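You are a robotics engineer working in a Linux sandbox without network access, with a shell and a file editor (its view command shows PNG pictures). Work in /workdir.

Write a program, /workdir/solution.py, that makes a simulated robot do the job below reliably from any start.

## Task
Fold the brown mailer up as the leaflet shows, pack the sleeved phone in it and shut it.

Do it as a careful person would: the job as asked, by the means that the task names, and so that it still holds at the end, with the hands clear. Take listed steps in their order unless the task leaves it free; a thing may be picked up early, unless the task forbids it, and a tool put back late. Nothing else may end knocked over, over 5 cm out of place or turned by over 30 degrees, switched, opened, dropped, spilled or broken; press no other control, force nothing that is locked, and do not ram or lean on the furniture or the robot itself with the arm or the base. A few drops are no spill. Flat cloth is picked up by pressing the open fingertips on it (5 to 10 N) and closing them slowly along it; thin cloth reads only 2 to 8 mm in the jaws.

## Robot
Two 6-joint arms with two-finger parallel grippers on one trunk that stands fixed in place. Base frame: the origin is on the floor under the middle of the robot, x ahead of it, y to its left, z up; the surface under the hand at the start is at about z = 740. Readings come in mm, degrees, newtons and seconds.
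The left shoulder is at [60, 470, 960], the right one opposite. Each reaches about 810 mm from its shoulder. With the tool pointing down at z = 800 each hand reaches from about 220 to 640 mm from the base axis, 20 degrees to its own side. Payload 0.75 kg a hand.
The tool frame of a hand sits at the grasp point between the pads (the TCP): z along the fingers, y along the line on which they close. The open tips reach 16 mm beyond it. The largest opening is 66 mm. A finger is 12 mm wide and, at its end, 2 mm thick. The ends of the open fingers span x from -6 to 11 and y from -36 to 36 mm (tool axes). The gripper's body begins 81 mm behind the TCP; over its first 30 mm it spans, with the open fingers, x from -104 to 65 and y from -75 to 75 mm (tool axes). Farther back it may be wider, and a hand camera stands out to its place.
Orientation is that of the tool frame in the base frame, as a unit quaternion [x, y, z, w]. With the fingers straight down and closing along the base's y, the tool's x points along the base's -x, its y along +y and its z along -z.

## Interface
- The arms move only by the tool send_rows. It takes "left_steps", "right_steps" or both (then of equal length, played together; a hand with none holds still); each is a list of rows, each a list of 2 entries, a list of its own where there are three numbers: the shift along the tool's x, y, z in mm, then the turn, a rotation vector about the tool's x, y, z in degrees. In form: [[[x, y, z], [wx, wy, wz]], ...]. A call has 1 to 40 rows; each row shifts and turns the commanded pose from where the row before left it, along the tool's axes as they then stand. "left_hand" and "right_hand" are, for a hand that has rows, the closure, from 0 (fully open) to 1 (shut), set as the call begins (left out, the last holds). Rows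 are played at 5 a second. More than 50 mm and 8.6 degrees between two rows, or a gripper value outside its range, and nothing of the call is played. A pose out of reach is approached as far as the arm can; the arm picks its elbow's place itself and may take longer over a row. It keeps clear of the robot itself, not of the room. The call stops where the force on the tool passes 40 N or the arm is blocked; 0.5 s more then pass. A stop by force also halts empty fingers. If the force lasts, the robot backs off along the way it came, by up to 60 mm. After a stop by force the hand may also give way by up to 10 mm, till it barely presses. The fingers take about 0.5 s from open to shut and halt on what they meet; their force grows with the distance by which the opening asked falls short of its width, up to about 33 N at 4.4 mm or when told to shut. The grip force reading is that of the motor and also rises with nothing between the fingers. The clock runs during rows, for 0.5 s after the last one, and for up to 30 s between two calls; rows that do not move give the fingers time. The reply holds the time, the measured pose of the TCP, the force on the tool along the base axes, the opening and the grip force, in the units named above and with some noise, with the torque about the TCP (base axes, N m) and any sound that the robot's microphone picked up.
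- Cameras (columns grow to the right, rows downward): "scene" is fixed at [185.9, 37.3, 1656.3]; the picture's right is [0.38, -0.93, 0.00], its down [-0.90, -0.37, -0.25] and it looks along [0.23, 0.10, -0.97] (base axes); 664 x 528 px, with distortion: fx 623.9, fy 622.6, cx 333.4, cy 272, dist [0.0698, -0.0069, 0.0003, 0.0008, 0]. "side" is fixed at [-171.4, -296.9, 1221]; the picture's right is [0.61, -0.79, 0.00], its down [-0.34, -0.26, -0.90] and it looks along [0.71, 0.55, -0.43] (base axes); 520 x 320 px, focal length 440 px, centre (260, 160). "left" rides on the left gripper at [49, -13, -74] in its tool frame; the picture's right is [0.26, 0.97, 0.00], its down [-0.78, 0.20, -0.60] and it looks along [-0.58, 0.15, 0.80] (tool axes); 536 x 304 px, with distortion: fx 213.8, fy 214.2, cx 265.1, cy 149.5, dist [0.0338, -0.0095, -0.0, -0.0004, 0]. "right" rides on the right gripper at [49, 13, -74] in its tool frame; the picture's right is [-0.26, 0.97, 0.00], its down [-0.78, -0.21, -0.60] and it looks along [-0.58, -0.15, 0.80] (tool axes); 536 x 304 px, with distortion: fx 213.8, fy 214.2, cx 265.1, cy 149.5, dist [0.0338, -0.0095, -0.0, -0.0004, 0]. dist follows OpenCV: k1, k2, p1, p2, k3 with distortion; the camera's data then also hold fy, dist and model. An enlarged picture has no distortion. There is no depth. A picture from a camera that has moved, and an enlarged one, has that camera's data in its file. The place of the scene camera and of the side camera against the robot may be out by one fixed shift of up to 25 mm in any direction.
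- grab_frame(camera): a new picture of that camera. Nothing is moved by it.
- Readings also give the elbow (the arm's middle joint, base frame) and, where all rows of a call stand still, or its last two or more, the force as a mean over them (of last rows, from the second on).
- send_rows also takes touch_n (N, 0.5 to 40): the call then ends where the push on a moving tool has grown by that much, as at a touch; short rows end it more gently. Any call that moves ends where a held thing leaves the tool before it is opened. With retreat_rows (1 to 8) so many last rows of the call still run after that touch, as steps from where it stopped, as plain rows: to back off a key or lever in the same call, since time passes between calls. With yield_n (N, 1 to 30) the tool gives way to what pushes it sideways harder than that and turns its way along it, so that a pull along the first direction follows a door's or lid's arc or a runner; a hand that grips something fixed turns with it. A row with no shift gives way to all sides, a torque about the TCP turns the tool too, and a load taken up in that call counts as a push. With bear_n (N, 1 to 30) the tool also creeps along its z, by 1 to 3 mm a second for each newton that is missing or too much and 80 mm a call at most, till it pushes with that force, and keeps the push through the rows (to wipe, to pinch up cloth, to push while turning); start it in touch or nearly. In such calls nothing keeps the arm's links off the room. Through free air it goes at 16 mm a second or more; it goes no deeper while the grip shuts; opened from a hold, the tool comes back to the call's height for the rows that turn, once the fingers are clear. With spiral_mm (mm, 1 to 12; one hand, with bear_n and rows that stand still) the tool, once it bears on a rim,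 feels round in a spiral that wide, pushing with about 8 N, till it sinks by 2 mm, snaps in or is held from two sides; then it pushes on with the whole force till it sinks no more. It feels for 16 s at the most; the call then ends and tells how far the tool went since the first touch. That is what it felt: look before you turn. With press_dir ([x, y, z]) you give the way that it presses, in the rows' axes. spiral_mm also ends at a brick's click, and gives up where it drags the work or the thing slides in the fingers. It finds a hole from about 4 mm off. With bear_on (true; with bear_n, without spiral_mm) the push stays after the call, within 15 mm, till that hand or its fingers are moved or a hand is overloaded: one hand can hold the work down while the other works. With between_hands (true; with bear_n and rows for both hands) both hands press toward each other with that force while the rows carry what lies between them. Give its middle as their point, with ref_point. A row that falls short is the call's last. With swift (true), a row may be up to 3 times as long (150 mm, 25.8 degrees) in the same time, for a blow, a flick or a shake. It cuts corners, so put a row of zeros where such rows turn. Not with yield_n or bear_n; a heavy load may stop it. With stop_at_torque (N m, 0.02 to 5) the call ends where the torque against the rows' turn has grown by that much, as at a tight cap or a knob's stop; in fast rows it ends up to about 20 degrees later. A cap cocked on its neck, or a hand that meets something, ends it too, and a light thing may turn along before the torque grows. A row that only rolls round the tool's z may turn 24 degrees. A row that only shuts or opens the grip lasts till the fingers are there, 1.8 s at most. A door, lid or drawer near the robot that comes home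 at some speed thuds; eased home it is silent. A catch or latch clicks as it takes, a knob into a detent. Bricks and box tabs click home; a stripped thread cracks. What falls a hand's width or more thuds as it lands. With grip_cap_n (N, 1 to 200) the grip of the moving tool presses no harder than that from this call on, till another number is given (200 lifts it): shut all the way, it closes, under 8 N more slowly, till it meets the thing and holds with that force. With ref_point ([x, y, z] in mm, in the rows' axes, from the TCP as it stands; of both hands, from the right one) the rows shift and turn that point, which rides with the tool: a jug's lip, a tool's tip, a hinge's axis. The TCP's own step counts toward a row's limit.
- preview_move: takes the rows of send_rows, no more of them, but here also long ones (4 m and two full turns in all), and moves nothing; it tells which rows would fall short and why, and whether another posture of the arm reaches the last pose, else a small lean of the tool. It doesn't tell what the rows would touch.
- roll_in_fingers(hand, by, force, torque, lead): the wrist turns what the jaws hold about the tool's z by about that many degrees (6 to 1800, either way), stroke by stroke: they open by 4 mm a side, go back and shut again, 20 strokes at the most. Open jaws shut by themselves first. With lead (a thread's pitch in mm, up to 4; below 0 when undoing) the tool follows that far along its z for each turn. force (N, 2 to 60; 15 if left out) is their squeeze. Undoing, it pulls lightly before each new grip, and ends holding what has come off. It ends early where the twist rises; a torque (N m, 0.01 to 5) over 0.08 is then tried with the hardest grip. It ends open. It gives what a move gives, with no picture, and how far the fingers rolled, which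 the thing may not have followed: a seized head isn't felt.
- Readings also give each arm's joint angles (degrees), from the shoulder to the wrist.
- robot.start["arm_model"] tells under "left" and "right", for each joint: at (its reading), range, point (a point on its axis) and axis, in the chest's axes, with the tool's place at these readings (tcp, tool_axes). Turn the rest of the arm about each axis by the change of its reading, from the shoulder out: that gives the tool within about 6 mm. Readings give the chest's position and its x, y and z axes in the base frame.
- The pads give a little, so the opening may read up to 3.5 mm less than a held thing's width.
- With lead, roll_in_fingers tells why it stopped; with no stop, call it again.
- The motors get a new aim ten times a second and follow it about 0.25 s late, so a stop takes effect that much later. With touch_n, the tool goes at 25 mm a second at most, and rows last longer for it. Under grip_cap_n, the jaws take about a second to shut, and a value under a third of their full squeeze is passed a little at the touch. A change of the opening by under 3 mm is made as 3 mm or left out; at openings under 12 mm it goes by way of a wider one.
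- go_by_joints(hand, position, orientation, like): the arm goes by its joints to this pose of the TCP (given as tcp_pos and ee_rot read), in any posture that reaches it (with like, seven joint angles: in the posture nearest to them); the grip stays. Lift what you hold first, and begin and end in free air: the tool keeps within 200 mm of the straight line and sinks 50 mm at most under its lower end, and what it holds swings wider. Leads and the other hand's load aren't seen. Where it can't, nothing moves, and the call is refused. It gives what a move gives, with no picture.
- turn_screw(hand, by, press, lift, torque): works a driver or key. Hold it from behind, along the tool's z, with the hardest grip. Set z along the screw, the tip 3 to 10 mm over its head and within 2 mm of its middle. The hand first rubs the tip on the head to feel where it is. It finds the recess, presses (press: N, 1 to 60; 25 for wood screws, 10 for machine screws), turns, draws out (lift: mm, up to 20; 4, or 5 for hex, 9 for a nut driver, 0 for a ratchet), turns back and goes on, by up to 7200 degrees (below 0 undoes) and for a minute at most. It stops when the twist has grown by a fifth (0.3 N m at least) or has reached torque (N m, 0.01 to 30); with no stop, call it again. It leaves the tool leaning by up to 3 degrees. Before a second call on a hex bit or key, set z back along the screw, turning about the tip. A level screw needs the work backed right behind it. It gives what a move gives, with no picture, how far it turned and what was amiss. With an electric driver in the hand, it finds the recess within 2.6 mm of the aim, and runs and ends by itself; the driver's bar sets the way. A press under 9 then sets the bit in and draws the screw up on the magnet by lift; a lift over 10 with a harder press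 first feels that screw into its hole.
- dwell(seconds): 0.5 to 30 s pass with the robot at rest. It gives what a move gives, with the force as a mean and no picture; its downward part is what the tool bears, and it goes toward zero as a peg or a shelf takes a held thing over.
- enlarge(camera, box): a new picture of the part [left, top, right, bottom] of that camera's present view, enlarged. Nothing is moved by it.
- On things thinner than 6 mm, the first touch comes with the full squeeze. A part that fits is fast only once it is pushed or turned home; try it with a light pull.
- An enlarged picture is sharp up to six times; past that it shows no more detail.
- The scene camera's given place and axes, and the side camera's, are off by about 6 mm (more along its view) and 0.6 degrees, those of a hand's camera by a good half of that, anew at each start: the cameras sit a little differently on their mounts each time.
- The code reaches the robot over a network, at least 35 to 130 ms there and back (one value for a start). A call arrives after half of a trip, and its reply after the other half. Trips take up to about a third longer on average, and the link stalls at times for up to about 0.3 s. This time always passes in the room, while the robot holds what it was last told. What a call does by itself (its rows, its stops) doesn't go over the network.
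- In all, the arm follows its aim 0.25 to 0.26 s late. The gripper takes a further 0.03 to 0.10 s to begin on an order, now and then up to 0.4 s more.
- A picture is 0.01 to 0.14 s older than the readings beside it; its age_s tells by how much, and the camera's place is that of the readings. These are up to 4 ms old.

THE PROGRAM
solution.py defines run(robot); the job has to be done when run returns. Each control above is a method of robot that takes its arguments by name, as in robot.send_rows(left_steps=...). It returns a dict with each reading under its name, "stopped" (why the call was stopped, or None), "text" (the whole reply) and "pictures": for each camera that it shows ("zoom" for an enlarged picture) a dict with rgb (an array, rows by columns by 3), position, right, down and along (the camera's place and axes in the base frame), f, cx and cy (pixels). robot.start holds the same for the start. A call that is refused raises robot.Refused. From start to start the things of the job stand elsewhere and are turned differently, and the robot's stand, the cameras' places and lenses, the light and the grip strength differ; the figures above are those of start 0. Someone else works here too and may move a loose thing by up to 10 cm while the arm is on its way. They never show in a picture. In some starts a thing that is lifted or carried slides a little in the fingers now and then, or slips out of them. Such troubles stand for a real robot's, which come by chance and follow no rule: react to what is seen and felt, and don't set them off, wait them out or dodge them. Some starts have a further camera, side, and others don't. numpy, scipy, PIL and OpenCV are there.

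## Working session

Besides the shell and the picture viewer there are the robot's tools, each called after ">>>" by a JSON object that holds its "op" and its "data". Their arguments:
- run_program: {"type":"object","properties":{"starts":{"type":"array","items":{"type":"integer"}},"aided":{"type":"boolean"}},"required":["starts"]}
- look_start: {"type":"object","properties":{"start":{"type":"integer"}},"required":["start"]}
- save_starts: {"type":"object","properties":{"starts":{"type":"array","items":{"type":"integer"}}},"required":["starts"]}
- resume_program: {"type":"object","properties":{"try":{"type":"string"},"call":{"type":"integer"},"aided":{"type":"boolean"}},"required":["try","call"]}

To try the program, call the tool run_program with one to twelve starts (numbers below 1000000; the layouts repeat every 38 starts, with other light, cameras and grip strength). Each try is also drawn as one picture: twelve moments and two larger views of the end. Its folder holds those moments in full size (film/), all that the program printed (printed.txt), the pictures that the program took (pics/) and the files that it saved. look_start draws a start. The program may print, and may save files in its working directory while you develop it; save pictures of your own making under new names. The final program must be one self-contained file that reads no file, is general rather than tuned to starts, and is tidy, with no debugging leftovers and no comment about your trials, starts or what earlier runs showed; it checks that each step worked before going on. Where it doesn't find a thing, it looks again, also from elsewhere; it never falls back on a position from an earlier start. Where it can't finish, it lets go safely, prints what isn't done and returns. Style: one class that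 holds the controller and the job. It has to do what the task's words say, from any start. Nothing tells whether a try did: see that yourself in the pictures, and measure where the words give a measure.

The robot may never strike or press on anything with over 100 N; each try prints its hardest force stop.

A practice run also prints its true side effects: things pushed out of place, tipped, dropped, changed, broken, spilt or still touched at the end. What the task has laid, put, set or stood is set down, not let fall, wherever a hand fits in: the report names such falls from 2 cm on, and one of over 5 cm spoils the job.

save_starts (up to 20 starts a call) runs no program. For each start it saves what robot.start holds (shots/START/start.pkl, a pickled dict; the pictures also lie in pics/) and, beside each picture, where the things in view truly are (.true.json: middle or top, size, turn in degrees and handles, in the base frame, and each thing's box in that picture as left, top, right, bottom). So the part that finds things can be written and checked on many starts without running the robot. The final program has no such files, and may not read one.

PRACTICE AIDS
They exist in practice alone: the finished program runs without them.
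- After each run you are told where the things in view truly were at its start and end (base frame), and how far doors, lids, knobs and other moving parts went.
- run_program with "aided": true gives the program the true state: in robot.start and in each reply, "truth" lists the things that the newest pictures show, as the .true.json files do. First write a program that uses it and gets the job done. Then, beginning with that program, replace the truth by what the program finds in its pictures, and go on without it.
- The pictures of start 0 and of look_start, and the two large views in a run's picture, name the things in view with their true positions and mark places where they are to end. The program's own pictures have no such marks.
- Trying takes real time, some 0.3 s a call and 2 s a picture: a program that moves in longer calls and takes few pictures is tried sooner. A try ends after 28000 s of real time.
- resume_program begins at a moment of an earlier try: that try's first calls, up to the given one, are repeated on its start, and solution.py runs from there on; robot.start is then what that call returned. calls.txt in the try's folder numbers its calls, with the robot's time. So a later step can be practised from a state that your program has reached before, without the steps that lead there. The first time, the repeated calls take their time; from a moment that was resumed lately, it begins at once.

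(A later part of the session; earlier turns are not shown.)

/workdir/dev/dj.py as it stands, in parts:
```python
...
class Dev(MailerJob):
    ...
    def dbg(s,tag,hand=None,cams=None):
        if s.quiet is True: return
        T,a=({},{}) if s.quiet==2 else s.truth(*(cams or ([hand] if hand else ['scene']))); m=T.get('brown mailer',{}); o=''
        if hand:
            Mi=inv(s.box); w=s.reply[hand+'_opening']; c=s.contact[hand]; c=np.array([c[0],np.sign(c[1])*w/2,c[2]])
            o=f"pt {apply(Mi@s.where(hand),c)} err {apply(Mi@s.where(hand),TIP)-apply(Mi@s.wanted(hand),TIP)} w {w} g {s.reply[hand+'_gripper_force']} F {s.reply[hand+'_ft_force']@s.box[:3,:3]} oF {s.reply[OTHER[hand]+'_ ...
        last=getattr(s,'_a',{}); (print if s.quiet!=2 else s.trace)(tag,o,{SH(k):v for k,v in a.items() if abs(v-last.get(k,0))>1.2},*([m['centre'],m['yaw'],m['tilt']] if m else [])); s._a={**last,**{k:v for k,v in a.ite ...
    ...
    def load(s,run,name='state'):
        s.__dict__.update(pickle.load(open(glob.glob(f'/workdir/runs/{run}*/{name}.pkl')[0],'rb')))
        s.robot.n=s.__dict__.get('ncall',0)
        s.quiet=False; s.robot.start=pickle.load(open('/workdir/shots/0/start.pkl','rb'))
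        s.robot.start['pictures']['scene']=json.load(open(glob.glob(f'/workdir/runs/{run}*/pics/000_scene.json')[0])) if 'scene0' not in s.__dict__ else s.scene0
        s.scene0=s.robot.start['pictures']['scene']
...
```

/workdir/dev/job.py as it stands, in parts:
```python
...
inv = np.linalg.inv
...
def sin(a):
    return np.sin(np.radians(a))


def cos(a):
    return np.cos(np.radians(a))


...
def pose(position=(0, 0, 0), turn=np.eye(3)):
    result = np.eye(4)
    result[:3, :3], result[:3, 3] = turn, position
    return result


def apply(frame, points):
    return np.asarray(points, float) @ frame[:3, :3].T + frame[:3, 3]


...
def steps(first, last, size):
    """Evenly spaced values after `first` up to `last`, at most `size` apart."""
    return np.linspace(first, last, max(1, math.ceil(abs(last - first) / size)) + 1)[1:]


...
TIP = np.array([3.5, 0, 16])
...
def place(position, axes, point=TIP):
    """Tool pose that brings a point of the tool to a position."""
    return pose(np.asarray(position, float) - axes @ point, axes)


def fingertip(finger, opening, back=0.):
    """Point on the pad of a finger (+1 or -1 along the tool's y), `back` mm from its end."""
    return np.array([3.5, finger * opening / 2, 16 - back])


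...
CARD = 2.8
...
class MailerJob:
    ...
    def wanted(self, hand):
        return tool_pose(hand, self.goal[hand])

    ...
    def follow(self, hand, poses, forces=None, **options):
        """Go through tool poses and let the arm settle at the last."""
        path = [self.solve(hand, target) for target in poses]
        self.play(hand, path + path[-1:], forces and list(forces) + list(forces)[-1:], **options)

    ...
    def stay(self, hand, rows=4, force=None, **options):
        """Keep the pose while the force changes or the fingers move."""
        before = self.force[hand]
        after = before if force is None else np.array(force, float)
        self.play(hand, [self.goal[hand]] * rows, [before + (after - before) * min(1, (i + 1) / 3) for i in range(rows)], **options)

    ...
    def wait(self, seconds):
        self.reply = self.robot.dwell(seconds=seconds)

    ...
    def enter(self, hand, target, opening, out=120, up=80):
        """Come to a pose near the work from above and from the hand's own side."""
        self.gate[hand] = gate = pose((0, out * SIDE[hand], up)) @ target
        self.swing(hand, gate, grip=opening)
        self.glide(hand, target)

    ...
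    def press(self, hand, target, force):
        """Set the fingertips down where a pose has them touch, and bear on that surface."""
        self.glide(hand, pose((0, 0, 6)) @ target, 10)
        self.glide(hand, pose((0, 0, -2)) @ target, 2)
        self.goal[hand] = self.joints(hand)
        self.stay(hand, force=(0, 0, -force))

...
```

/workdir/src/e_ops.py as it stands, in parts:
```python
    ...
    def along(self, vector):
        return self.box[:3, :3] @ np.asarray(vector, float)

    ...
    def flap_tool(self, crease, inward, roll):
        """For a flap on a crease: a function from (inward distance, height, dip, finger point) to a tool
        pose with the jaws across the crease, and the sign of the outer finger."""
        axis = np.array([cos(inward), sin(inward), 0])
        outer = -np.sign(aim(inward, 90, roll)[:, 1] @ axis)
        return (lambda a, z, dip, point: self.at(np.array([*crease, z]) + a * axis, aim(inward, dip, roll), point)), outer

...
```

```bash
cd /workdir; cat src/e_ops.py src/f_lid.py
```

```text
    # ------------------------------------------------------------ handling the mailer

    def at(self, position, axes, point=TIP):
        """Tool pose from a position and axes in the mailer's frame."""
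        return self.box @ place(position, axes, point)

    def along(self, vector):
        return self.box[:3, :3] @ np.asarray(vector, float)

    def hold(self, hand, x, y, axes, opening=OPEN, force=14, up=50, z=CARD):
        """Hold the card down with both fingertips."""
        corners = [np.array([u, v * (opening / 2 + 2), 16]) for u in (-2.5, 9.5) for v in (-1, 1)]
        low = min((axes @ corner)[2] for corner in corners)
        self.contact[hand] = np.mean([corner for corner in corners if (axes @ corner)[2] < low + .1], axis=0)
        target = self.at((x, y, z), axes, self.contact[hand])
        self.enter(hand, pose((0, 0, up)) @ target, opening)
        self.press(hand, target, force)

    def route(self, goal):
        """Poses that turn the mailer about its middle on its way to a goal, and keep it off the leaflet."""
        def overreach(box):
            x, _, z = apply(box, outline).T
            return (x - .5 * (z - TABLE) - self.far + 12).max()

        outline, middle = np.vstack(mailer_solids(self.angle)), pose(BLANK_MIDDLE)
        allowed = max(0, overreach(self.box), overreach(goal))
        poses = [p @ inv(middle) for p in between(self.box @ middle, goal @ middle)]
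        return [pose((-max(0, overreach(p) - allowed), 0, 0)) @ p for p in poses]

    def finger_track(self, hand, spot, route):
        """Tool poses that keep the fingertips on a spot of the mailer along a route, and the room they leave."""
        def track(lean, boxes):
            places = [(apply(box, spot), wrap(yaw_of(box) - yaw_of(route[len(route) // 2]))) for box in boxes]
            return [place(position, upright(hand, position, heading, lean)) for position, heading in places]

        probes = [route[i] for i in np.linspace(0, len(route) - 1, 4).astype(int)]
        room, lean = max(((min(12, self.room(hand, track(lean, probes))), lean) for lean in (8, 16, 26, 36)), key=lambda way: way[0])
        return (lambda: track(lean, route)), room

    def slide_blank(self, goal):
        """Drag the flat blank with both hands toward a goal, as far as one hold allows."""
        inside = cv2.erode(np.uint8(BLANK > 0), np.ones((57, 57), np.uint8), borderValue=0)
        spots = [(x, y, CARD) for x in range(-168, 169, 28) for y in range(-84, 226, 28) if inside[2 * (y + BLANK_CORNER[1]), 2 * (x + BLANK_CORNER[0])]]
        whole, turn = self.route(goal), abs(wrap(yaw_of(goal) - yaw_of(self.box)))
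        for part in np.array([1, .7, .4, .2]) * min(1, 75 / max(1, turn)):
            route = whole[:max(2, round(part * len(whole)))]
            middle = route[len(route) // 2]
            free = {hand: [spot for spot in spots if self.finger_track(hand, spot, route)[1] > 5] for hand in HANDS}
            pairs = [(apply(middle, left) - apply(middle, right), left, right) for left in free['left'] for right in free['right']]
            pairs = [(min(gap[1], 280) - .5 * abs(gap[0]), left, right) for gap, left, right in pairs if gap[1] > 200]
            if pairs:
                return self.drag(dict(zip(HANDS, max(pairs)[1:])), route)
        spots = [spot for spot in spots if self.finger_track('left', spot, whole)[1] > 5]
        if not spots:
            raise Trouble('the blank is out of reach')
        shifted = pose(apply(goal, BLANK_MIDDLE) - apply(self.box, BLANK_MIDDLE)) @ self.box
        self.drag({'left': min(spots, key=lambda spot: norm(spot - BLANK_MIDDLE))}, self.route(shifted))

    def drag(self, spots, route, force=7):
        """Press on the mailer at a spot for each hand, and slide it through the poses of a route."""
        tracks = {hand: self.finger_track(hand, spot, route)[0]() for hand, spot in spots.items()}
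        for hand in spots:
            self.contact[hand] = TIP
            self.enter(hand, pose((0, 0, 30)) @ tracks[hand][0], 12, out=50, up=60)
            self.press(hand, tracks[hand][0], force)
        commands = {}
        for hand in spots:
            height = pose((0, 0, self.wanted(hand)[2, 3] - tracks[hand][0][2, 3]))
            poses = [height @ target for target in tracks[hand]]
            moves = np.diff([p[:3, 3] for p in poses], axis=0)
            forces = [force * (.6 * move / max(1, norm(move)) - (0, 0, 1)) for move in moves]
            path = [self.solve(hand, p) for p in poses[1:]]
            commands[hand] = self.commands(hand, path + path[-1:] * 3, forces + forces[-1:] * 2 + [(0, 0, -force)])
        self.send(commands)
        self.dbg('dragged', 'left'); self.dbg('dragged', 'right')
        for hand in spots:
            self.gate[hand] = pose((0, 50 * SIDE[hand], 90)) @ self.wanted(hand)
            self.leave(hand, up=25)

    def flap_tool(self, crease, inward, roll):
        """For a flap on a crease: a function from (inward distance, height, dip, finger point) to a tool
        pose with the jaws across the crease, and the sign of the outer finger."""
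        axis = np.array([cos(inward), sin(inward), 0])
        outer = -np.sign(aim(inward, 90, roll)[:, 1] @ axis)
        return (lambda a, z, dip, point: self.at(np.array([*crease, z]) + a * axis, aim(inward, dip, roll), point)), outer

    def pry(self, hand, crease, inward, roll, reach, angle, press=20, push=5, squeeze=20):
        """Pinch a flat flap between its edge and a fingertip on the card, and tip it up off the table."""
        tool, outer = self.flap_tool(crease, inward, roll)
        opening = min(OPEN, reach + 21)
        self.contact[hand] = inner = fingertip(-outer, opening)
        level = -math.degrees(CARD / opening)
        start = tool(opening - reach - 5, CARD, 90 + level, inner)
        self.enter(hand, pose((0, 0, 30)) @ start, opening, out=60)
        self.press(hand, start, press - 3)
        self.dbg('pressed', hand)
        self.stay(hand, 7, force=self.along((push * cos(inward), push * sin(inward), -press)), grip=reach - 6, grip_cap_n=squeeze)
        self.dbg('pinched', hand)
        width = self.reply[hand + '_opening']
        if width < reach + 2:
            raise Trouble('the fingers missed the edge of the flap')
        pivot = apply(self.wanted(hand), fingertip(-outer, width))
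        tilt = lambda a: place(pivot, tool(0, 0, 90 + a, TIP)[:3, :3], fingertip(-outer, width))
        most = angle * reach / width + level
        for part in np.array_split(steps(level, most, 1), 3):
            self.follow(hand, [tilt(a) for a in part])
            self.dbg('lifted', hand)
        self.wait(10)
        self.dbg('held', hand)
        self.follow(hand, [tilt(a) for a in steps(most, most / 2, 2)])
        self.goal[hand] = self.joints(hand)
        self.stay(hand, 3, force=(0, 0, -2))
        self.stay(hand, 3, force=(0, 0, 3), grip=min(OPEN, width + 4), grip_cap_n=200)
        self.force[hand] = np.zeros(3)
        self.shift(hand, -40 * self.wanted(hand)[:3, 2], 10)
        self.leave(hand)

    def bend(self, hand, poses, forces, calls, **options):
        """Follow poses against a load, in several calls, and make up for the arm's give after each."""
        extra = np.zeros(3)
        for part in np.array_split(np.arange(len(poses)), calls):
            self.follow(hand, [pose(extra) @ poses[i] for i in part], [forces[i] for i in part], **options)
            point = self.contact[hand]
            extra = np.clip(extra + .7 * (apply(poses[part[-1]], point) - apply(self.where(hand), point)), -10, 10)
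            self.dbg('bend', hand)
        return extra

    def raise_flap(self, hand, crease, inward, axes, edge, first, last, force, opening=30, overlap=7):
        """Get a finger behind the edge of a flap and carry the flap round its crease."""
        way = np.array([cos(inward), sin(inward), 0])
        outer = -np.sign(axes[:, 1] @ (way + (0, 0, 1)))
        dip = math.degrees(math.atan2(-outer * axes[:, 1] @ way, -outer * axes[2, 1]))
        self.contact[hand] = point = fingertip(outer, opening)

        def at(angle):
            tip = overlap if first > 30 else min(overlap, 7 + angle - first)
            slope = max(angle, dip)
            a, z = edge(angle) - MID * np.array([sin(angle), cos(angle)]) + tip * np.array([cos(slope), -sin(slope)])
            return self.at(np.array([*crease, max(z, 5)]) + a * way, axes, point)

        start, axis = at(first), self.along(way)
        size = max(3, 250 / norm(edge(0)))
        self.enter(hand, pose(-40 * axis + (0, 0, 15 + overlap)) @ start, opening, out=30)
        self.glide(hand, pose(-40 * axis + (0, 0, 7)) @ start, 8)
        way_in = line(self.wanted(hand), start, 4, 1)
        self.bend(hand, way_in, [np.zeros(3)] * len(way_in), 3, touch_n=20)
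        self.dbg('under', hand)
        angles = steps(first, last, size)
        forces = [force * min(1, (a - first) / 12) * (sin(a) * axis + (0, 0, cos(a))) for a in angles]
        extra = self.bend(hand, [at(a) for a in angles], forces, 4)
        self.follow(hand, [pose(extra) @ at(last)])
        self.wait(12)
        self.dbg('held', hand)
        angles = steps(last, max(first, .5 * last), size)
        self.follow(hand, [at(a) for a in angles], [np.zeros(3)] * len(angles))
        self.shift(hand, -15 * axis + (0, 0, 10))
        self.dbg('off', hand)
        self.shift(hand, (0, 0, 15 + overlap))
        self.gate[hand] = pose((0, 60 * SIDE[hand], 60)) @ self.wanted(hand)
        self.leave(hand)

    def carry(self, hand, spot, azimuth, route, squeeze=15, opening=30):
        """Take a thing by a wall, at a spot in its frame, and slide it through the poses of a route."""
        def tool(thing, heading, lean):
            position = apply(thing, spot)
            return place(position, upright(hand, position, yaw_of(thing) + heading, lean))

        heading, lean = max(((azimuth + turn, lean) for lean in (0, 6, 12) for turn in (0, 180)),
                            key=lambda way: min(12, self.room(hand, [tool(thing, *way) for thing in route])))
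        self.enter(hand, pose((0, 0, 50)) @ tool(route[0], heading, lean), opening, out=60, up=50)
        self.glide(hand, tool(route[0], heading, lean), 10)
        self.stay(hand, 7, grip=0, grip_cap_n=squeeze)
        self.dbg('gripped', hand)
        self.follow(hand, [tool(thing, heading, lean) for thing in route])
        self.stay(hand, 4, grip=opening - 6, grip_cap_n=200)
        self.shift(hand, (0, 0, 50), 12)
        self.gate[hand] = pose((0, 80 * SIDE[hand], 50)) @ self.wanted(hand)
        self.leave(hand)

    def ear_pose(self, hand, end, angle):
        """Where the shut fingers push an ear that stands at an angle."""
        s, name = -SIDE[hand], f'{hand} {end} ear'
        frame = panel_frames(self.box, {**self.angle, name: angle})[name]
        if end == 'front':
            spot, lean = (s * 126, -70, 0), (s * 10, 0)
        else:
            spot, lean = (s * 128, 70, 0), (s * 44, np.interp(angle, (100, 150), (0, -10)))
        axes = self.box[:3, :3] @ leaning(*lean, -90)
        corners = np.array([(x, y * half, z) for xs, half, z in (((-2.5, 9.5), 2, 16), ((-10, 12.5), 11, -6))
                            for x in xs for y in (-1, 1)])
        depth = ((corners - TIP) @ axes.T @ frame[:3, 2]).max()
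        return place(apply(frame, spot) - depth * frame[:3, 2], axes), frame[:3, 2]

    def fold_ear(self, hand, end, last):
        """Push an ear round its crease, past where it is to stand, and let it spring back."""
        name = f'{hand} {end} ear'
        first = self.angle[name]
        start, _ = self.ear_pose(hand, end, first - 14)
        self.contact[hand] = TIP
        self.enter(hand, pose(-25 * start[:3, 2] + (0, 0, 30)) @ start, 0, out=60, up=40)
        self.glide(hand, start, 10)
        angles = steps(first - 14, last, 6)
        poses, normals = zip(*(self.ear_pose(hand, end, a) for a in angles))
        extra = self.bend(hand, poses, [2 * (a > first) * normal for a, normal in zip(angles, normals)], 3)
        self.follow(hand, [pose(extra) @ poses[-1]])
        self.wait(10)
        self.dbg('held', hand)
        angles = steps(last, .45 * last, 6)
        self.follow(hand, [self.ear_pose(hand, end, a)[0] for a in angles], [np.zeros(3)] * len(angles))
        self.shift(hand, -25 * self.wanted(hand)[:3, 2] + (0, 0, 30))
        self.dbg('off', hand)
        self.leave(hand)

    def roll_over(self, hand):
        """Roll the top of a side flap over the ears, pinch the double wall and push its tabs home."""
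        s = -SIDE[hand]
        inward = self.along((-s, 0, 0))
        inner = np.sign(leaning(0, 0, -90)[0, 1] * -s)
        loose = [self.angle[f'{hand} {name}'] for name in ('outer', 'top', 'inner')]
        first = sum(loose)

        def touch(total):
            shape = [np.interp(total, (first, 200, 270), (a, b, 90)) for a, b in zip(loose, (90, 63, 47))]
            a, z = span((45, 6.9, np.interp(total, (215, 245), (26, 38))), shape) - MID * np.array([sin(total), cos(total)])
            return np.array([s * (93.2 - a), -8, z])

        def at(total, lean, opening):
            return self.at(touch(total), leaning(s * lean, 0, -90), fingertip(inner, opening))

        start = at(first, 22, 48)
        self.contact[hand] = fingertip(inner, 48)
        self.enter(hand, pose(-22 * inward + (0, 0, 30)) @ start, 48, out=30, up=40)
        self.glide(hand, pose(-22 * inward) @ start, 8)
        self.glide(hand, start, 6)
        angles = steps(first, 200, 6)
        push = lambda a: 4.5 * min(1, (a - first) / 70) * (sin(a) * inward + (0, 0, cos(a)))
        self.bend(hand, [at(a, 22, 48) for a in angles], [push(a) for a in angles], 3)
        for total, lean, down in ((200, 20, 4), (215, 16, 5), (230, 10, 7), (245, 3, 7)):
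            opening = (94.6 - abs(touch(total)[0])) / cos(lean)
            self.force[hand] = np.array([0., 0, -down])
            self.glide(hand, at(total, lean, opening), 3, 2, grip=opening + 2)
            self.dbg(f'roll {total}', hand)
        self.contact[hand] = TIP
        self.force[hand] = np.array([0., 0, -4])
        self.glide(hand, self.at((s * 89.8, -8, 9), leaning(0, 0, -90)), 3, 2, grip=0)
        self.stay(hand, 4)
        self.dbg('pinched', hand)
        self.goal[hand] = self.joints(hand)
        self.stay(hand, 4, force=(0, 0, 0), grip=26)
        self.shift(hand, (0, 0, 55), 12)
        top = self.at((s * 87.5, -2, 49.5), leaning(s * 14, 0, -90))
        self.glide(hand, pose((0, 0, 15)) @ top, grip=0)
        self.press(hand, top, 14)
        self.stay(hand, 6, force=(0, 0, -26))
        self.dbg('pressed', hand)
        self.gate[hand] = pose((0, 80 * SIDE[hand], 60)) @ top
        self.leave(hand, up=20)

    # ------------------------------------------------------------ packing and shutting

    def frame(self, name, **angles):
        """The frame of a panel, with some creases at other angles than they now have."""
        return panel_frames(self.box, {**self.angle, **angles})[name]

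    def pack(self, hand, phone):
        """Take the phone by its long sides and lay it in the mailer."""
        s = -SIDE[hand]
        grips = [place(apply(phone, (0, 0, -2)), aim(yaw_of(phone) + turn, 90)) for turn in (90, -90)]
        grip = max(grips, key=lambda target: self.room(hand, [target]))
        self.contact[hand] = TIP
        self.enter(hand, pose((0, 0, 40)) @ grip, OPEN, out=0, up=60)
        way_down = line(self.wanted(hand), grip, 5, 1)
        self.bend(hand, way_down, [np.zeros(3)] * len(way_down), 3, touch_n=20)
        self.stay(hand, 7, grip=0, grip_cap_n=20)
        self.dbg('gripped', hand)
        self.force[hand] = np.array([0, 0, 2.])
        self.shift(hand, (0, 0, 58), 8, loaded=True)
        self.dbg('lifted', hand)
        at = lambda x, y, z: self.at((x, y, z), leaning(0, -13, 90 + s * 90))
        for stop in (at(s * 200, -22, 78), at(0, -19, 78), at(0, -17, 56)):
            self.glide(hand, stop, 16, 5, loaded=True)
        way_down = line(self.wanted(hand), at(0, 2, 20), 4, 1)
        self.bend(hand, way_down, [self.force[hand]] * len(way_down), 3, loaded=True)
        self.dbg('down', hand)
        self.stay(hand, 3, force=(0, 0, -3), loaded=True)
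        self.dbg('set', hand)
        self.stay(hand, 4, force=(0, 0, 0), grip=OPEN, grip_cap_n=200)
        self.dbg('open', hand)
        self.glide(hand, at(0, 0, 36), 5)
        self.glide(hand, at(0, -22, 66), 8)
        self.glide(hand, at(s * 200, -30, 100))
        self.gate[hand] = None
        self.leave(hand)

    def clamp_lid(self, hand):
        """Hold the upright lid by its top."""
        s, lid = -SIDE[hand], self.frame('lid')
        axes = lid[:3, :3] @ rot(-90) @ leaning(s * 35, 0, 90 + s * 90)
        target = place(apply(lid, (s * 38, 200, MID)), axes)
        self.contact[hand] = TIP
        self.enter(hand, pose(-60 * axes[:, 2]) @ target, 40, out=60, up=30)
        self.glide(hand, target, 10)
        self.stay(hand, 5, grip=0)

    def unclamp(self, hand):
        self.stay(hand, 4, force=(0, 0, 0), grip=40)
        self.shift(hand, -60 * self.wanted(hand)[:3, 2], 15)
        self.leave(hand)

    def fold_wing(self, hand, last):
        s, name = -SIDE[hand], f'{hand} wing'
        def at(angle):
            frame = self.frame(name, **{name: angle})
            axes = self.box[:3, :3] @ leaning(s * 52, np.interp(angle, (0, 90, 160), (12, 0, -12)), -90)
            return touching(frame, (s * 109, 168, 0), axes), frame[:3, 2]
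        self.push_round(hand, at, self.angle[name], last, 4)

    def push_round(self, hand, at, first, last, force):
        """Push a flap round its crease with the shut fingers, hold it there and let it spring back."""
        start, _ = at(first - 20)
        self.contact[hand] = TIP
        self.enter(hand, pose(-30 * start[:3, 2]) @ start, 0, out=60, up=40)
        self.glide(hand, start, 10)
        angles = steps(first - 20, last, 6)
        poses, normals = zip(*map(at, angles))
        extra = self.bend(hand, poses, [force * np.clip((a - first) / 60, 0, 1) * n for a, n in zip(angles, normals)], 4)
        self.follow(hand, [pose(extra) @ poses[-1]])
        self.wait(10)
        self.dbg('held', hand)
        angles = steps(last, .45 * last, 6)
        self.follow(hand, [at(a)[0] for a in angles], [np.zeros(3)] * len(angles))
        self.shift(hand, -30 * self.wanted(hand)[:3, 2])
        self.dbg('off', hand)
        self.leave(hand)

    def bend_tuck(self, hand, last):
        """Press the edge of the tuck flap forward and down while the lid stands upright."""
        s, first, lid = -SIDE[hand], self.angle['tuck'], self.angle['lid']
        axes = self.box[:3, :3] @ aim(90 + s * 90, 20, s * 90)
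        under = -np.sign(axes[2, 1])
        self.contact[hand] = point = np.array([0, under * 19.6, -24])

        def at(angle):
            frame = self.frame('tuck', lid=np.interp(angle, (first, 20, 50, 100), (lid, 13, 10, 0)), tuck=angle)
            return place(apply(frame, (s * 54, 242.5, MID)) + (0, 0, MID), axes, point)

        self.enter(hand, pose((0, 0, 25)) @ at(first), 0, out=60, up=30)
        self.glide(hand, pose((0, 0, 3)) @ at(first), 6)
        angles = np.r_[steps(first, 20, 2), steps(20, last, 4)]
        extra = self.bend(hand, [at(a) for a in angles], [np.array([0, 0, -4.])] * len(angles), 5)
        self.follow(hand, [pose(extra) @ at(last)])
        self.wait(10)
        self.dbg('held', hand)
        angles = steps(last, .5 * last, 6)
        self.follow(hand, [at(a) for a in angles], [np.zeros(3)] * len(angles))
        self.shift(hand, (0, 0, 25))
        self.dbg('off', hand)
        self.leave(hand)

    def shut(self, hand):
        """Straddle the corner of the lid: one finger pushes the tuck flap in, the other the lid down."""
        s, other = -SIDE[hand], OTHER[hand]
        lid, tuck, opening = self.angle['lid'], self.angle['tuck'], 40
        heading = 90 + s * 90
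        front = -np.sign(aim(heading, 90)[1, 1])
        axes = lambda lid: self.box[:3, :3] @ leaning(s * 6, -np.interp(lid, (64, 76, 90), (14, 23, 25)), heading)

        def lead(*stages):
            poses, forces = [], []
            for start, end in zip(np.array(stages), np.array(stages[1:])):
                for t in steps(0, 1, 1 / (abs(end - start) / (3, 5)).max()):
                    a, b = start + (end - start) * t
                    frame = self.frame('tuck', lid=a, tuck=b)
                    poses.append(place(apply(frame, (0, 227.5, -.5)), axes(a), fingertip(front, opening)))
                    forces.append(max(0, b - tuck) * .08 * frame[:3, 2] - (0, 0, 2 * (a > 60)))
            return poses, forces

        poses, forces = lead((lid, tuck - 25), (lid, tuck), (lid + 15, tuck + 15), (54, tuck + 15))
        self.contact[hand] = fingertip(front, opening)
        self.enter(hand, pose((0, 0, 25)) @ poses[0], opening, out=60, up=30)
        self.glide(hand, poses[0], 8)
        self.bend(hand, poses, forces, 3)
        spot = apply(inv(self.box) @ self.frame('lid', lid=56), (-s * 30, 105, 0))
        self.hold(other, *spot[:2], leaning(-s * 40, 0, 90 - s * 90), 0, z=spot[2])
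        self.dbg('backed', other)
        self.bend(hand, *lead((54, tuck + 15), (59, 90), (63, 107), (72, 105), (76, 100)), 6)
        self.contact[hand] = fingertip(-front, opening)
        on_lid = lambda a, y: place(apply(self.frame('lid', lid=a), (0, y, 0)), axes(a), self.contact[hand])
        poses = [on_lid(76, y) for y in (171, 175, 179, 183)] + [on_lid(a, 183) for a in steps(76, 92, 2)]
        self.bend(hand, poses, [np.array([0, 0, -3.])] * len(poses), 3)
        self.goal[hand] = self.joints(hand)
        self.stay(hand, force=(0, 0, -10))
        self.dbg('pressed', hand)
        self.leave(other, up=20)
        self.wait(10)
        self.dbg('shut', hand)
        self.leave(hand, up=40)
```

```bash
cd /workdir; cat src/g_job.py src/z_tail.py
```

```text
    # ------------------------------------------------------------ the job

    def attempt(self, what, done, step, look, tries=3):
        """Repeat a step, and look at its result, till it has worked."""
        for number in range(tries):
            if done():
                return
            self.note('STEP', what, number)
            try:
                step(number)
            except (Trouble, self.robot.Refused) as trouble:
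                print(f'{what}: {trouble}')
                self.withdraw()
            look()
        if not done():
            raise Trouble(f'could not {what}')

    def fold(self, what, creases, least, step, tries=3):
        """Bend some creases till their angles add up to enough."""
        self.attempt(what, lambda: sum(self.angle[name] for name in creases) >= least, step, lambda: self.look(*creases), tries)

    def move_tray(self, goal, what):
        def step(_):
            self.find_phone()
            spots = [((x * 63, y * 93, 5.5), 90 * abs(x)) for x, y in ((1, 0), (-1, 0), (0, 1), (0, -1))]
            rim = apply(self.frame('base'), RIM_POINT) if self.angle['back'] < 20 else self.box[None, :3, 3]
            def merit(spot):
                place = apply(self.tray, spot[0])
                phone = (abs(apply(inv(self.phone), place)[:2]) - (28, 63)).max()
                return min(phone, 30) + min(norm(rim - place, axis=1).min(), 50) + 20 * abs(spot[0][0] / 63) - .05 * place[1]
            self.carry('right', *max(spots, key=merit), between(self.tray, goal), 30, 24)
        self.attempt(what, lambda: near(self.tray, goal, 14, 14), step, self.find_tray)

    def park_tray(self):
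        """Slide the tray aside, out of the way of the flaps."""
        self.find_tray()
        self.tray_place = self.tray
        width = apply(self.tray, block(65, 95, 0, 0))[:, 1].max() - self.tray[1, 3]
        self.move_tray(on_table(np.clip(self.tray[0, 3], 360, 400), min(self.tray[1, 3], -222 - width), yaw_of(self.tray)), 'slide the tray aside')

    def lay_blank(self):
        """Slide the flat blank to the middle, with its lid to the left."""
        goal = on_table(np.clip(self.far - 205, 315, 365), 18, 0)
        self.attempt('lay the blank ready', lambda: near(self.box, goal, 12, 4), lambda _: self.slide_blank(goal), self.find_blank, 8)

    def station(self, x, y, mm=14, degrees=5):
        """Bring the mailer, by its front wall, to a place where its lid points away from the robot."""
        goal = on_table(min(x, self.far - self.depth()), y, -90)

        def step(_):
            hand = 'right' if wrap(yaw_of(self.box) + 90) > 30 or y < self.box[1, 3] - 20 else 'left'
            spot = apply(inv(self.box) @ self.frame('front'), (-SIDE[hand] * 30, -78, MID))
            self.carry(hand, spot, 0, self.route(goal))
        self.attempt('move the mailer', lambda: near(self.box, goal, mm, degrees), step, self.look, 4)

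    def depth(self):
        return 220 if self.angle['back'] < 60 else 130

    def raise_walls(self):
        def pry_front(number):
            self.pry('right', (-25, -54), 90, 90, 45, 36 + 4 * number)

        def pry_tuck(number):
            self.pry('left', (0, 203.5), -90, -90, 39, 37 + 4 * number)

        def front(number):
            self.hold('left', 0, 0, aim(-90, 45))
            self.raise_flap('right', (-25, -54), 90, aim(90, 48, 90), lambda a: span((45,), (a,)), self.angle['front'], 145, 6.2)
            self.leave('left', 20)

        def lid_edge(a):
            return span((45, 104.5, 39), (a, self.angle['lid'], self.angle['tuck'])) if False else span((188,), (a,))

        def back_half(number):
            self.hold('right', 0, 8, aim(90, 55))
            self.raise_flap('left', (0, 54), -90, aim(-90, 48, -90), lid_edge, 2, 92, 1.6, overlap=20)
            self.leave('right', 20)

        def back(number):
            self.station(340, 20)
            self.hold('right', 108, -3, aim(180, 43), 18)
            self.raise_flap('left', (20, 54), -90, aim(0, 55), lid_edge, self.angle['back'] + 3, 152, 1.5, opening=40, overlap=20)
            self.leave('right', 10)

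        self.fold('lift the front wall', ['front'], 8, pry_front)
        self.fold('lift the tuck flap', ['tuck'], 8, pry_tuck)
        self.fold('raise the front wall', ['front'], 75, front)
        self.fold('lift the back wall', ['back'], 30, back_half)
        self.fold('raise the back wall', ['back'], 66, back)

    def fold_ears(self):
        for hand in HANDS[::-1]:
            s, other = -SIDE[hand], OTHER[hand]
            names = {end: f'{hand} {end} ear' for end in ('back', 'front')}

            def step(number):
                self.station(350, 10, 25, 8)
                self.hold(other, -s * 112, 0, aim(90 - s * 90, 45), 40)
                for end, name in names.items():
                    if self.angle[name] < 72:
                        self.fold_ear(hand, end, 150)
                self.leave(other, 10)
            self.attempt(f'fold the {hand} ears', lambda: min(self.angle[name] for name in names.values()) >= 72, step,
                         lambda: self.look(*names.values()))

    def fold_sides(self):
        for hand in HANDS[::-1]:
            s, other = -SIDE[hand], OTHER[hand]
            names = [f'{hand} {part}' for part in ('outer', 'top', 'inner')]

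            def lift(number):
                self.station(350, 20 + s * 20)
                self.pry(hand, (s * 145.1, -2), 90 + s * 90, -s * 90, 42.2, 39 + 4 * number)

            def roll(number):
                self.hold(other, -s * 32, -8, leaning(-s * 22, 2, -90), 0)
                total = sum(self.angle[name] for name in names)
                if total < 90:
                    self.raise_flap(hand, (s * 93.2, -8), 90 + s * 90, leaning(s * 42, 0, -90 + s * 10), side_span, total, 200, 3.5, overlap=11)
                    self.angle.update(zip(names, (52, 38, 26)))
                self.roll_over(hand)
                self.leave(other, 10)

            self.fold(f'lift the {hand} side flap', names, 8, lift)
            self.fold(f'roll the {hand} side wall over', names, 255, roll)

    def pack_phone(self):
        def step(number):
            self.station(365, -5)
            self.pack('right', self.phone @ pose((0, 0, 16)))

        def look():
            self.look()
            self.find_phone()

        self.find_phone()
        self.attempt('pack the phone', lambda: (abs(apply(inv(self.box), self.phone[:3, 3])[:2]) < (30, 28)).all(), step, look, 4)

    def shut_lid(self):
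        for hand in HANDS:
            def step(number):
                self.station(365, 0, 25, 8)
                self.clamp_lid(OTHER[hand])
                self.fold_wing(hand, 158)
                self.unclamp(OTHER[hand])
            self.fold(f'bend the {hand} wing', [f'{hand} wing'], 78, step)
        self.fold('bend the tuck flap', ['tuck'], 42, lambda number: self.bend_tuck('right', 100))

        def shut(number):
            self.station(375, 0, 18, 8)
            self.shut('right')
        self.fold('shut the lid', ['lid'], 86, shut)

    def return_tray(self):
        """Slide the mailer out of the tray's place, and the tray back."""
        clear = apply(self.tray_place, block(65, 95, 0, 0))[:, 1].max() + 140
        goal = on_table(self.box[0, 3], clear + 15, yaw_of(self.box))
        self.attempt('slide the mailer aside', lambda: self.box[1, 3] > clear,
                     lambda _: self.drag({'left': (0, 0, 47)}, between(self.box, goal), 10), self.look)
        self.find_tray()
        turn = (yaw_of(self.tray_place) - yaw_of(self.tray) + 90) % 180 - 90
        self.move_tray(on_table(*self.tray_place[:2, 3], yaw_of(self.tray) + turn), 'slide the tray back')

    def prepare(self):
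        for hand in sorted(HANDS, key=lambda hand: -SIDE[hand] * self.where(hand)[1, 3]):
            self.jump(hand, self.rest_pose(hand))
        self.survey()
        self.find_leaflet()
        self.park_tray()
        self.find_blank()
        self.lay_blank()
        self.survey()

    def run(self):
        try:
            for stage in (self.prepare, self.raise_walls, self.fold_ears, self.fold_sides, self.pack_phone, self.shut_lid, self.return_tray):
                stage()
                self.dump(stage.__name__)
        except (Trouble, self.robot.Refused) as trouble:
            self.withdraw()
            print(f'The job is not done: {trouble}')


def run(robot):
    MailerJob(robot).run()
```

```bash
cd /workdir; cat runs/060_start40/printed.txt; cat >> dev/dj.py <<'E'
    def tipsnap(s,hand,point,half=16):
        pic=s.robot.start['pictures'][hand]; x,y,d=apply(inv(s.mount[hand]),point); m=np.array([pic['cx'],pic['cy']])+pic['f']*np.array([x,y])/d; h=pic['f']*half/d*np.array([1,.75])
        im=s.robot.enlarge(camera=hand,box=np.r_[m-h,m+h].astype(int).tolist())['pictures']['zoom']['rgb'][...,::-1]
        s.__dict__.setdefault('ims',[]).append(cv2.resize(im,(400,300),interpolation=cv2.INTER_AREA))
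    def sheet(s,name='sheet',n=4):
        ims=s.ims+[s.ims[0]*0]*(-len(s.ims)%n); cv2.imwrite(name+'.png',np.vstack([np.hstack(ims[i:i+n]) for i in range(0,len(ims),n)])); s.ims=[]
E
cat > solution.py <<'E'
import sys; sys.path.insert(0,'/workdir/dev')
from dj import *
def pry(self, hand, crease, inward, roll, reach, angles, press=18, push=0, squeeze=15):
        tool, outer = self.flap_tool(crease, inward, roll)
        opening = reach + 10
        self.contact[hand] = inner = fingertip(-outer, opening)
        level = -math.degrees(CARD / opening)
        start = tool(opening - reach - 5, CARD, 90 + level, inner)
        self.enter(hand, pose((0, 0, 30)) @ start, opening, out=60)
        self.press(hand, start, press - 3)
        self.dbg('pressed', hand)
        for angle in angles:
            self.stay(hand, 7, force=self.along((push * cos(inward), push * sin(inward), -press)), grip=reach - 6, grip_cap_n=squeeze)
            self.dbg('pinched', hand)
            width = self.reply[hand + '_opening']
            snap=lambda: self.tipsnap(hand,fingertip(outer,width)+(6,0,0),22)
            snap()
            pivot = apply(self.wanted(hand), fingertip(-outer, width))
            tilt = lambda a: place(pivot, tool(0, 0, 90 + a, TIP)[:3, :3], fingertip(-outer, width))
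            most = angle * reach / width + level
            for part in np.array_split(steps(level, most, 1), 5):
                self.follow(hand, [tilt(a) for a in part])
                self.dbg('lifted %.0f'%part[-1], hand); snap()
            self.wait(8)
            self.dbg('held', hand); snap()
            self.follow(hand, [tilt(a) for a in steps(most, most/2, 2)])
            self.stay(hand, 3, force=(0,0,-5))
            self.follow(hand, [tilt(a) for a in steps(most/2, level, 2)], grip=opening,grip_cap_n=200)
            self.stay(hand, 3, force=(0,0,-press+3))
            self.dbg('down', hand); snap()
        self.sheet()
def run(robot):
    j=Dev(robot); j.load('055','prepare')
    pry(j,'right',(-45,-54),90,90,45,(25,36))
E
```

```text
pressed pt [-47.1 -38.8   2. ] err [ 0.2 -0.2 -0.2] w 66.0 g 0.1 F [ 5.   6.7 22.8] oF [-0.9  0.3  0.5] {} [362.0, 24.0, 741.0] -4.0 0
pinched pt [-47.6 -43.    2. ] err [-0.3 -0.1 -0.1] w 57.4 g 22.1 F [ 1.2 -4.3 24.5] oF [-0.5  0.1  0. ] {} [362.0, 23.0, 741.0] -4.0 0
lifted pt [-48.  -49.4   2.3] err [-0.6 -1.2 -0.5] w 46.9 g 16.9 F [ -3.8 -10.7  21.1] oF [-0.9  0.5  0.3] {'front': 11.3} [362.0, 26.0, 741.0] -5.0 0
lifted pt [-47.7 -48.6   2.7] err [-0.3 -0.3 -1. ] w 46.2 g 15.8 F [ -3.7 -16.6  22.1] oF [-0.7 -0.8 -0.1] {'front': 21.8} [362.0, 27.0, 741.0] -5.0 0
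lifted pt [-47.8 -50.6   2.5] err [-0.5  1.4 -4.2] w 37.0 g 0.0 F [-1.9 -9.2 19.6] oF [-0.8  1.5  1. ] {'front': 4.6} [363.0, 30.0, 742.0] -5.0 0
held pt [-47.6 -49.9   2.7] err [-0.2  2.2 -4. ] w 37.0 g 0.1 F [ 0.9 -4.6 18.6] oF [0.1 0.4 0.4] {} [363.0, 30.0, 742.0] -5.0 0
LOOK [362.8  38. ] -4.6 {'front': 5.0}
pressed pt [ -0.  186.6   3.5] err [-0.3  0.2 -0.1] w 59.4 g 0.1 F [ 5.  -2.9 24. ] oF [-0.6 -0.5  0.3] {} [364.0, 37.0, 742.0] -5.0 0
pinched pt [  0.2 192.4   3. ] err [-0.2  1.8 -0.3] w 50.8 g 22.2 F [ 3.7  6.5 23.3] oF [-0.3  0.2 -0.2] {} [364.0, 39.0, 742.0] -5.0 0
lifted pt [  0.1 199.8   3.4] err [-0.4  4.  -0.5] w 40.3 g 15.2 F [-6.1 10.9 21. ] oF [-1.4 -0.5  1.2] {'tuck': 11.8} [364.0, 37.0, 742.0] -5.0 0
lifted pt [  0.5 199.2   3.5] err [ 0.   3.3 -1.4] w 39.9 g 14.1 F [-5.2 11.3 21.8] oF [-1.1  0.3  0.3] {'tuck': 21.8} [364.0, 36.0, 742.0] -5.0 0
lifted pt [  0.5 199.8   3.8] err [ 0.1  3.7 -2.2] w 38.6 g 10.7 F [-5.3 12.3 22.2] oF [ 0.6 -0.2  0. ] {'tuck': 30.5} [364.0, 36.0, 742.0] -5.0 0
held pt [  0.8 198.7   3.7] err [ 0.3  2.5 -2.3] w 38.3 g 11.3 F [-4.2 10.4 21.3] oF [-0.5 -0.3 -1.1] {} [364.0, 34.0, 742.0] -6.0 0
LOOK [361.2  21.2] -5.1 {'tuck': 13.0}
```

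>>> {"op": "resume_program", "data": {"try": "055_start40", "call": 130, "aided": true}}

```text
start 40: the program crashed; ended at 251 s after 49 calls; force stops 0; side effects: rb tray was pushed out of place; return box front is still touched; picture: runs/061_start40/film.png
truly, at the start (base frame, mm): brown mailer middle [366.0, 69.0, 741.0], turned -28.0 degrees; sleeved phone middle [344.0, -152.0, 756.0], turned -124.0 degrees; brown mailer inside top [367.0, 72.0, 743.0], turned -28.0 degrees; blue parts tray middle [344.0, -152.0, 745.0], turned -124.0 degrees; brown mailer right front ear middle [430.0, -51.0, 741.0], turned to -0.0 degrees (shut 90.0, open 0.0); brown mailer front wall middle [330.0, 1.0, 741.0], turned to 0.0 degrees (shut 90.0, open 0.0); brown mailer right outer wall middle [468.0, 14.0, 741.0], turned to 0.0 degrees (shut 90.0, open 0.0); brown mailer right wall top middle [491.0, 2.0, 741.0], turned to 0.0 degrees (shut 90.0, open 0.0); brown mailer right inner wall middle [513.0, -10.0, 741.0], turned to 0.0 degrees (shut 90.0, open 0.0); brown mailer left lid wing middle [351.0, 250.0, 741.0], turned to 0.0 degrees (shut 90.0, open 0.0); brown mailer left back ear middle [301.0, 188.0, 741.0], turned to 0.0 degrees (shut 90.0, open 0.0); brown mailer lid middle [436.0, 203.0, 741.0], turned to -0.0 degrees (shut 90.0, open 0.0); brown mailer back wall middle [401.0, 136.0, 741.0], turned to -0.0 degrees (shut 90.0, open 0.0); brown mailer tuck flap middle [470.0, 265.0, 741.0], turned to -0.0 degrees (shut 90.0, open 0.0); brown mailer left outer wall middle [263.0, 123.0, 741.0], turned to 0.0 degrees (shut 90.0, open 0.0); brown mailer left wall top middle [240.0, 135.0, 741.0], turned to 0.0 degrees (shut 90.0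, open 0.0)
truly, at the end (base frame, mm): brown mailer middle [363.0, 26.0, 742.0], turned -3.0 degrees; sleeved phone middle [359.0, -333.0, 756.0], turned -125.0 degrees; brown mailer inside top [363.0, 30.0, 743.0], turned -3.0 degrees; brown mailer front wall middle [358.0, -50.0, 744.0], turned to 7.1 degrees (shut 90.0, open 0.0); brown mailer left front ear middle [245.0, -42.0, 744.0], turned to 0.0 degrees (shut 90.0, open 0.0); brown mailer left outer wall middle [247.0, 33.0, 742.0], turned to 0.4 degrees (shut 90.0, open 0.0); brown mailer left wall top middle [221.0, 34.0, 742.0], turned to 0.0 degrees (shut 90.0, open 0.0); brown mailer left inner wall middle [196.0, 36.0, 742.0], turned to 0.0 degrees (shut 90.0, open 0.0); brown mailer back wall middle [367.0, 103.0, 742.0], turned to -0.0 degrees (shut 90.0, open 0.0); brown mailer left back ear middle [254.0, 108.0, 742.0], turned to 0.0 degrees (shut 90.0, open 0.0); brown mailer right front ear middle [471.0, -55.0, 744.0], turned to 0.1 degrees (shut 90.0, open 0.0); brown mailer right outer wall middle [478.0, 19.0, 742.0], turned to 0.2 degrees (shut 90.0, open 0.0); brown mailer right wall top middle [504.0, 18.0, 742.0], turned to -0.0 degrees (shut 90.0, open 0.0); brown mailer right back ear middle [480.0, 95.0, 742.0], turned to 0.3 degrees (shut 90.0, open 0.0); brown mailer right inner wall middle [530.0, 16.0, 742.0], turned to -0.0 degrees (shut 90.0, open 0.0); brown mailer lid middle [371.0, 177.0, 742.0], turned to -0.0 degrees (shut 90.0, open 0.0)
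truly, parts that move: brown mailer right front ear turns from 90 (shut) to 0 (open) degrees: -0 at the start, -0 to 0.1 on the way, 0.1 at the end; brown mailer front wall turns from 90 (shut) to 0 (open) degrees: 0 at the start, -0.3 to 23.3 on the way, 7.1 at the end; brown mailer right outer wall turns from 90 (shut) to 0 (open) degrees: 0 at the start, 0 to 0.2 on the way, 0.2 at the end; brown mailer right wall top turns from 90 (shut) to 0 (open) degrees: 0 at the start, 0 to 0 on the way, -0 at the end; brown mailer right inner wall turns from 90 (shut) to 0 (open) degrees: 0 at the start, 0 to 0 on the way, -0 at the end; brown mailer left lid wing turns from 90 (shut) to 0 (open) degrees: 0 at the start, 0 to 0.1 on the way, 0.1 at the end; brown mailer left back ear turns from 90 (shut) to 0 (open) degrees: 0 at the start, 0 to 0 on the way, 0 at the end; brown mailer lid turns from 90 (shut) to 0 (open) degrees: -0 at the start, -0 to -0 on the way, -0 at the end
t [-47.5 -55.9   2.3] err [-0.2 -0.8 -0.1] w 43.6 g 10.5 F [-1.9 -5.  17.6] oF [-0.8 -0.8 -0.1] {'front': 9.8} [362.0, 23.0, 741.0] -4.0 0
lifted 11 pt [-47.7 -55.9   2.1] err [-0.3 -0.9 -0.3] w 43.6 g 9.8 F [-2.9 -5.7 19.5] oF [-0.8  1.5  1. ] {'front': 15.0} [362.0, 23.0, 741.0] -4.0 0
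lifted 16 pt [-47.4 -56.    2.3] err [-0.1 -0.7 -0.5] w 42.9 g 13.2 F [-3.5 -7.5 19.6] oF [-0.   0.5  0.4] {'front': 19.4} [362.0, 23.0, 741.0] -4.0 0
lifted 20 pt [-47.6 -56.    2.4] err [-0.2 -0.6 -0.8] w 42.6 g 12.0 F [ -3.9 -12.1  22. ] oF [-0.   0.7  1. ] {'front': 23.0} [362.0, 24.0, 741.0] -4.0 0
held pt [-47.5 -55.8   2.4] err [-0.1 -0.4 -0.6] w 42.6 g 12.5 F [-4.9 -9.4 20.6] oF [-0.6  1.  -1.1] {} [362.0, 24.0, 741.0] -4.0 0
STOP stopped in row 3 (right hand): the held thing left the tool; the comma
down pt [-47.9 -53.7   3.3] err [-0.4 -4.1  1.2] w 54.5 g 0.1 F [ 1.   2.  -0.6] oF [0.5 1.2 0.1] {'front': 9.4} [362.0, 25.0, 742.0] -4.0 0
pinched pt [-48.3 -62.5   2.9] err [-0.9 -5.6  1.2] w 39.9 g 3.6 F [-0.6  1.8  2.7] oF [ 0.6  0.3 -0.2] {} [362.0, 20.0, 742.0] -4.0 0
lifted 6 pt [-47.2 -60.2   3.2] err [ 0.2 -3.   1.5] w 39.3 g 2.4 F [-3.1 -9.4 14.4] oF [ 1.  -0.3 -1.2] {'front': 16.6} [363.0, 23.0, 741.0] -4.0 0
lifted 14 pt [-47.4 -60.    3.7] err [-0.  -2.8  1.9] w 39.3 g 3.1 F [ -4.4 -10.2  13.2] oF [ 0.8 -0.4 -0.7] {'front': 19.5} [363.0, 23.0, 741.0] -5.0 0
lifted 22 pt [-46.7 -58.5   3.1] err [ 0.7 -0.4  0.8] w 37.3 g 0.1 F [ -5.  -11.7  13.5] oF [1.4 0.2 0.3] {'front': 7.1} [362.0, 25.0, 742.0] -3.0 0
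lifted 30 pt [-46.3 -57.6   3.2] err [1.2 0.5 0.6] w 37.0 g 0.1 F [ -5.1 -13.5  14.5] oF [1.  0.5 0.1] {} [363.0, 26.0, 742.0] -3.0 0
Traceback (most recent call last):
  File "solution.py", line 34, in run
    pry(j,'right',(-45,-54),90,90,45,(25,36))
    ~~~^^^^^^^^^^^^^^^^^^^^^^^^^^^^^^^^^^^^^^
  File "solution.py", line 22, in pry
    self.follow(hand, [tilt(a) for a in part])
    ~~~~~~~~~~~^^^^^^^^^^^^^^^^^^^^^^^^^^^^^^^
  File "/workdir/dev/job.py", line 590, in follow
    path = [self.solve(hand, target) for target in poses]
            ~~~~~~~~~~^^^^^^^^^^^^^^
  File "/workdir/dev/job.py", line 524, in solve
    raise Trouble(f'a joint of the {hand} arm would pass its range')
job.Trouble: a joint of the right arm would pass its range
```

```bash
cd /workdir; head -5 runs/061*/printed.txt; ls runs/061*/pics | grep -i zoom | grep png; cat > dev/sheet.py <<'E'
import sys,glob,cv2,numpy as np
fs=sorted(glob.glob(sys.argv[1])); a=int(sys.argv[2]) if len(sys.argv)>2 else 0; b=int(sys.argv[3]) if len(sys.argv)>3 else 99
ims=[cv2.resize(cv2.imread(f),(400,300),interpolation=cv2.INTER_AREA) for f in fs[a:b]]; n=4
ims+=[ims[0]*0]*(-len(ims)%n); cv2.imwrite('/workdir/view/sheet.png',np.vstack([np.hstack(ims[i:i+n]) for i in range(0,len(ims),n)]))
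E
python3 dev/sheet.py 'runs/061*/pics/*zoom*.png' 0 12
```

```text
pressed pt [-47.3 -49.6   2.1] err [ 0.1 -0.2 -0.1] w 54.8 g 0.0 F [ 5.3  6.7 21.9] oF [-1.4 -0.1  1.3] {} [362.0, 24.0, 741.0] -4.0 0
pinched pt [-47.6 -52.1   2.1] err [-0.2  0.4 -0.1] w 48.8 g 13.8 F [ 2.6  2.6 20.6] oF [-1.2 -0.3  0.4] {} [362.0, 23.0, 741.0] -4.0 0
lifted 2 pt [-47.5 -55.7   2.2] err [-0.2 -0.8  0.1] w 43.9 g 10.8 F [-1.1 -3.5 18.3] oF [-1.   0.4  0.1] {'front': 5.2} [362.0, 23.0, 742.0] -4.0 0
lifted 7 pt [-47.5 -55.9   2.3] err [-0.2 -0.8 -0.1] w 43.6 g 10.5 F [-1.9 -5.  17.6] oF [-0.8 -0.8 -0.1] {'front': 9.8} [362.0, 23.0, 741.0] -4.0 0
lifted 11 pt [-47.7 -55.9   2.1] err [-0.3 -0.9 -0.3] w 43.6 g 9.8 F [-2.9 -5.7 19.5] oF [-0.8  1.5  1. ] {'front': 15.0} [362.0, 23.0, 741.0] -4.0 0
166_zoom.png
169_zoom.png
172_zoom.png
176_zoom.png
179_zoom.png
182_zoom.png
186_zoom.png
193_zoom.png
196_zoom.png
200_zoom.png
203_zoom.png
206_zoom.png
209_zoom.png
```

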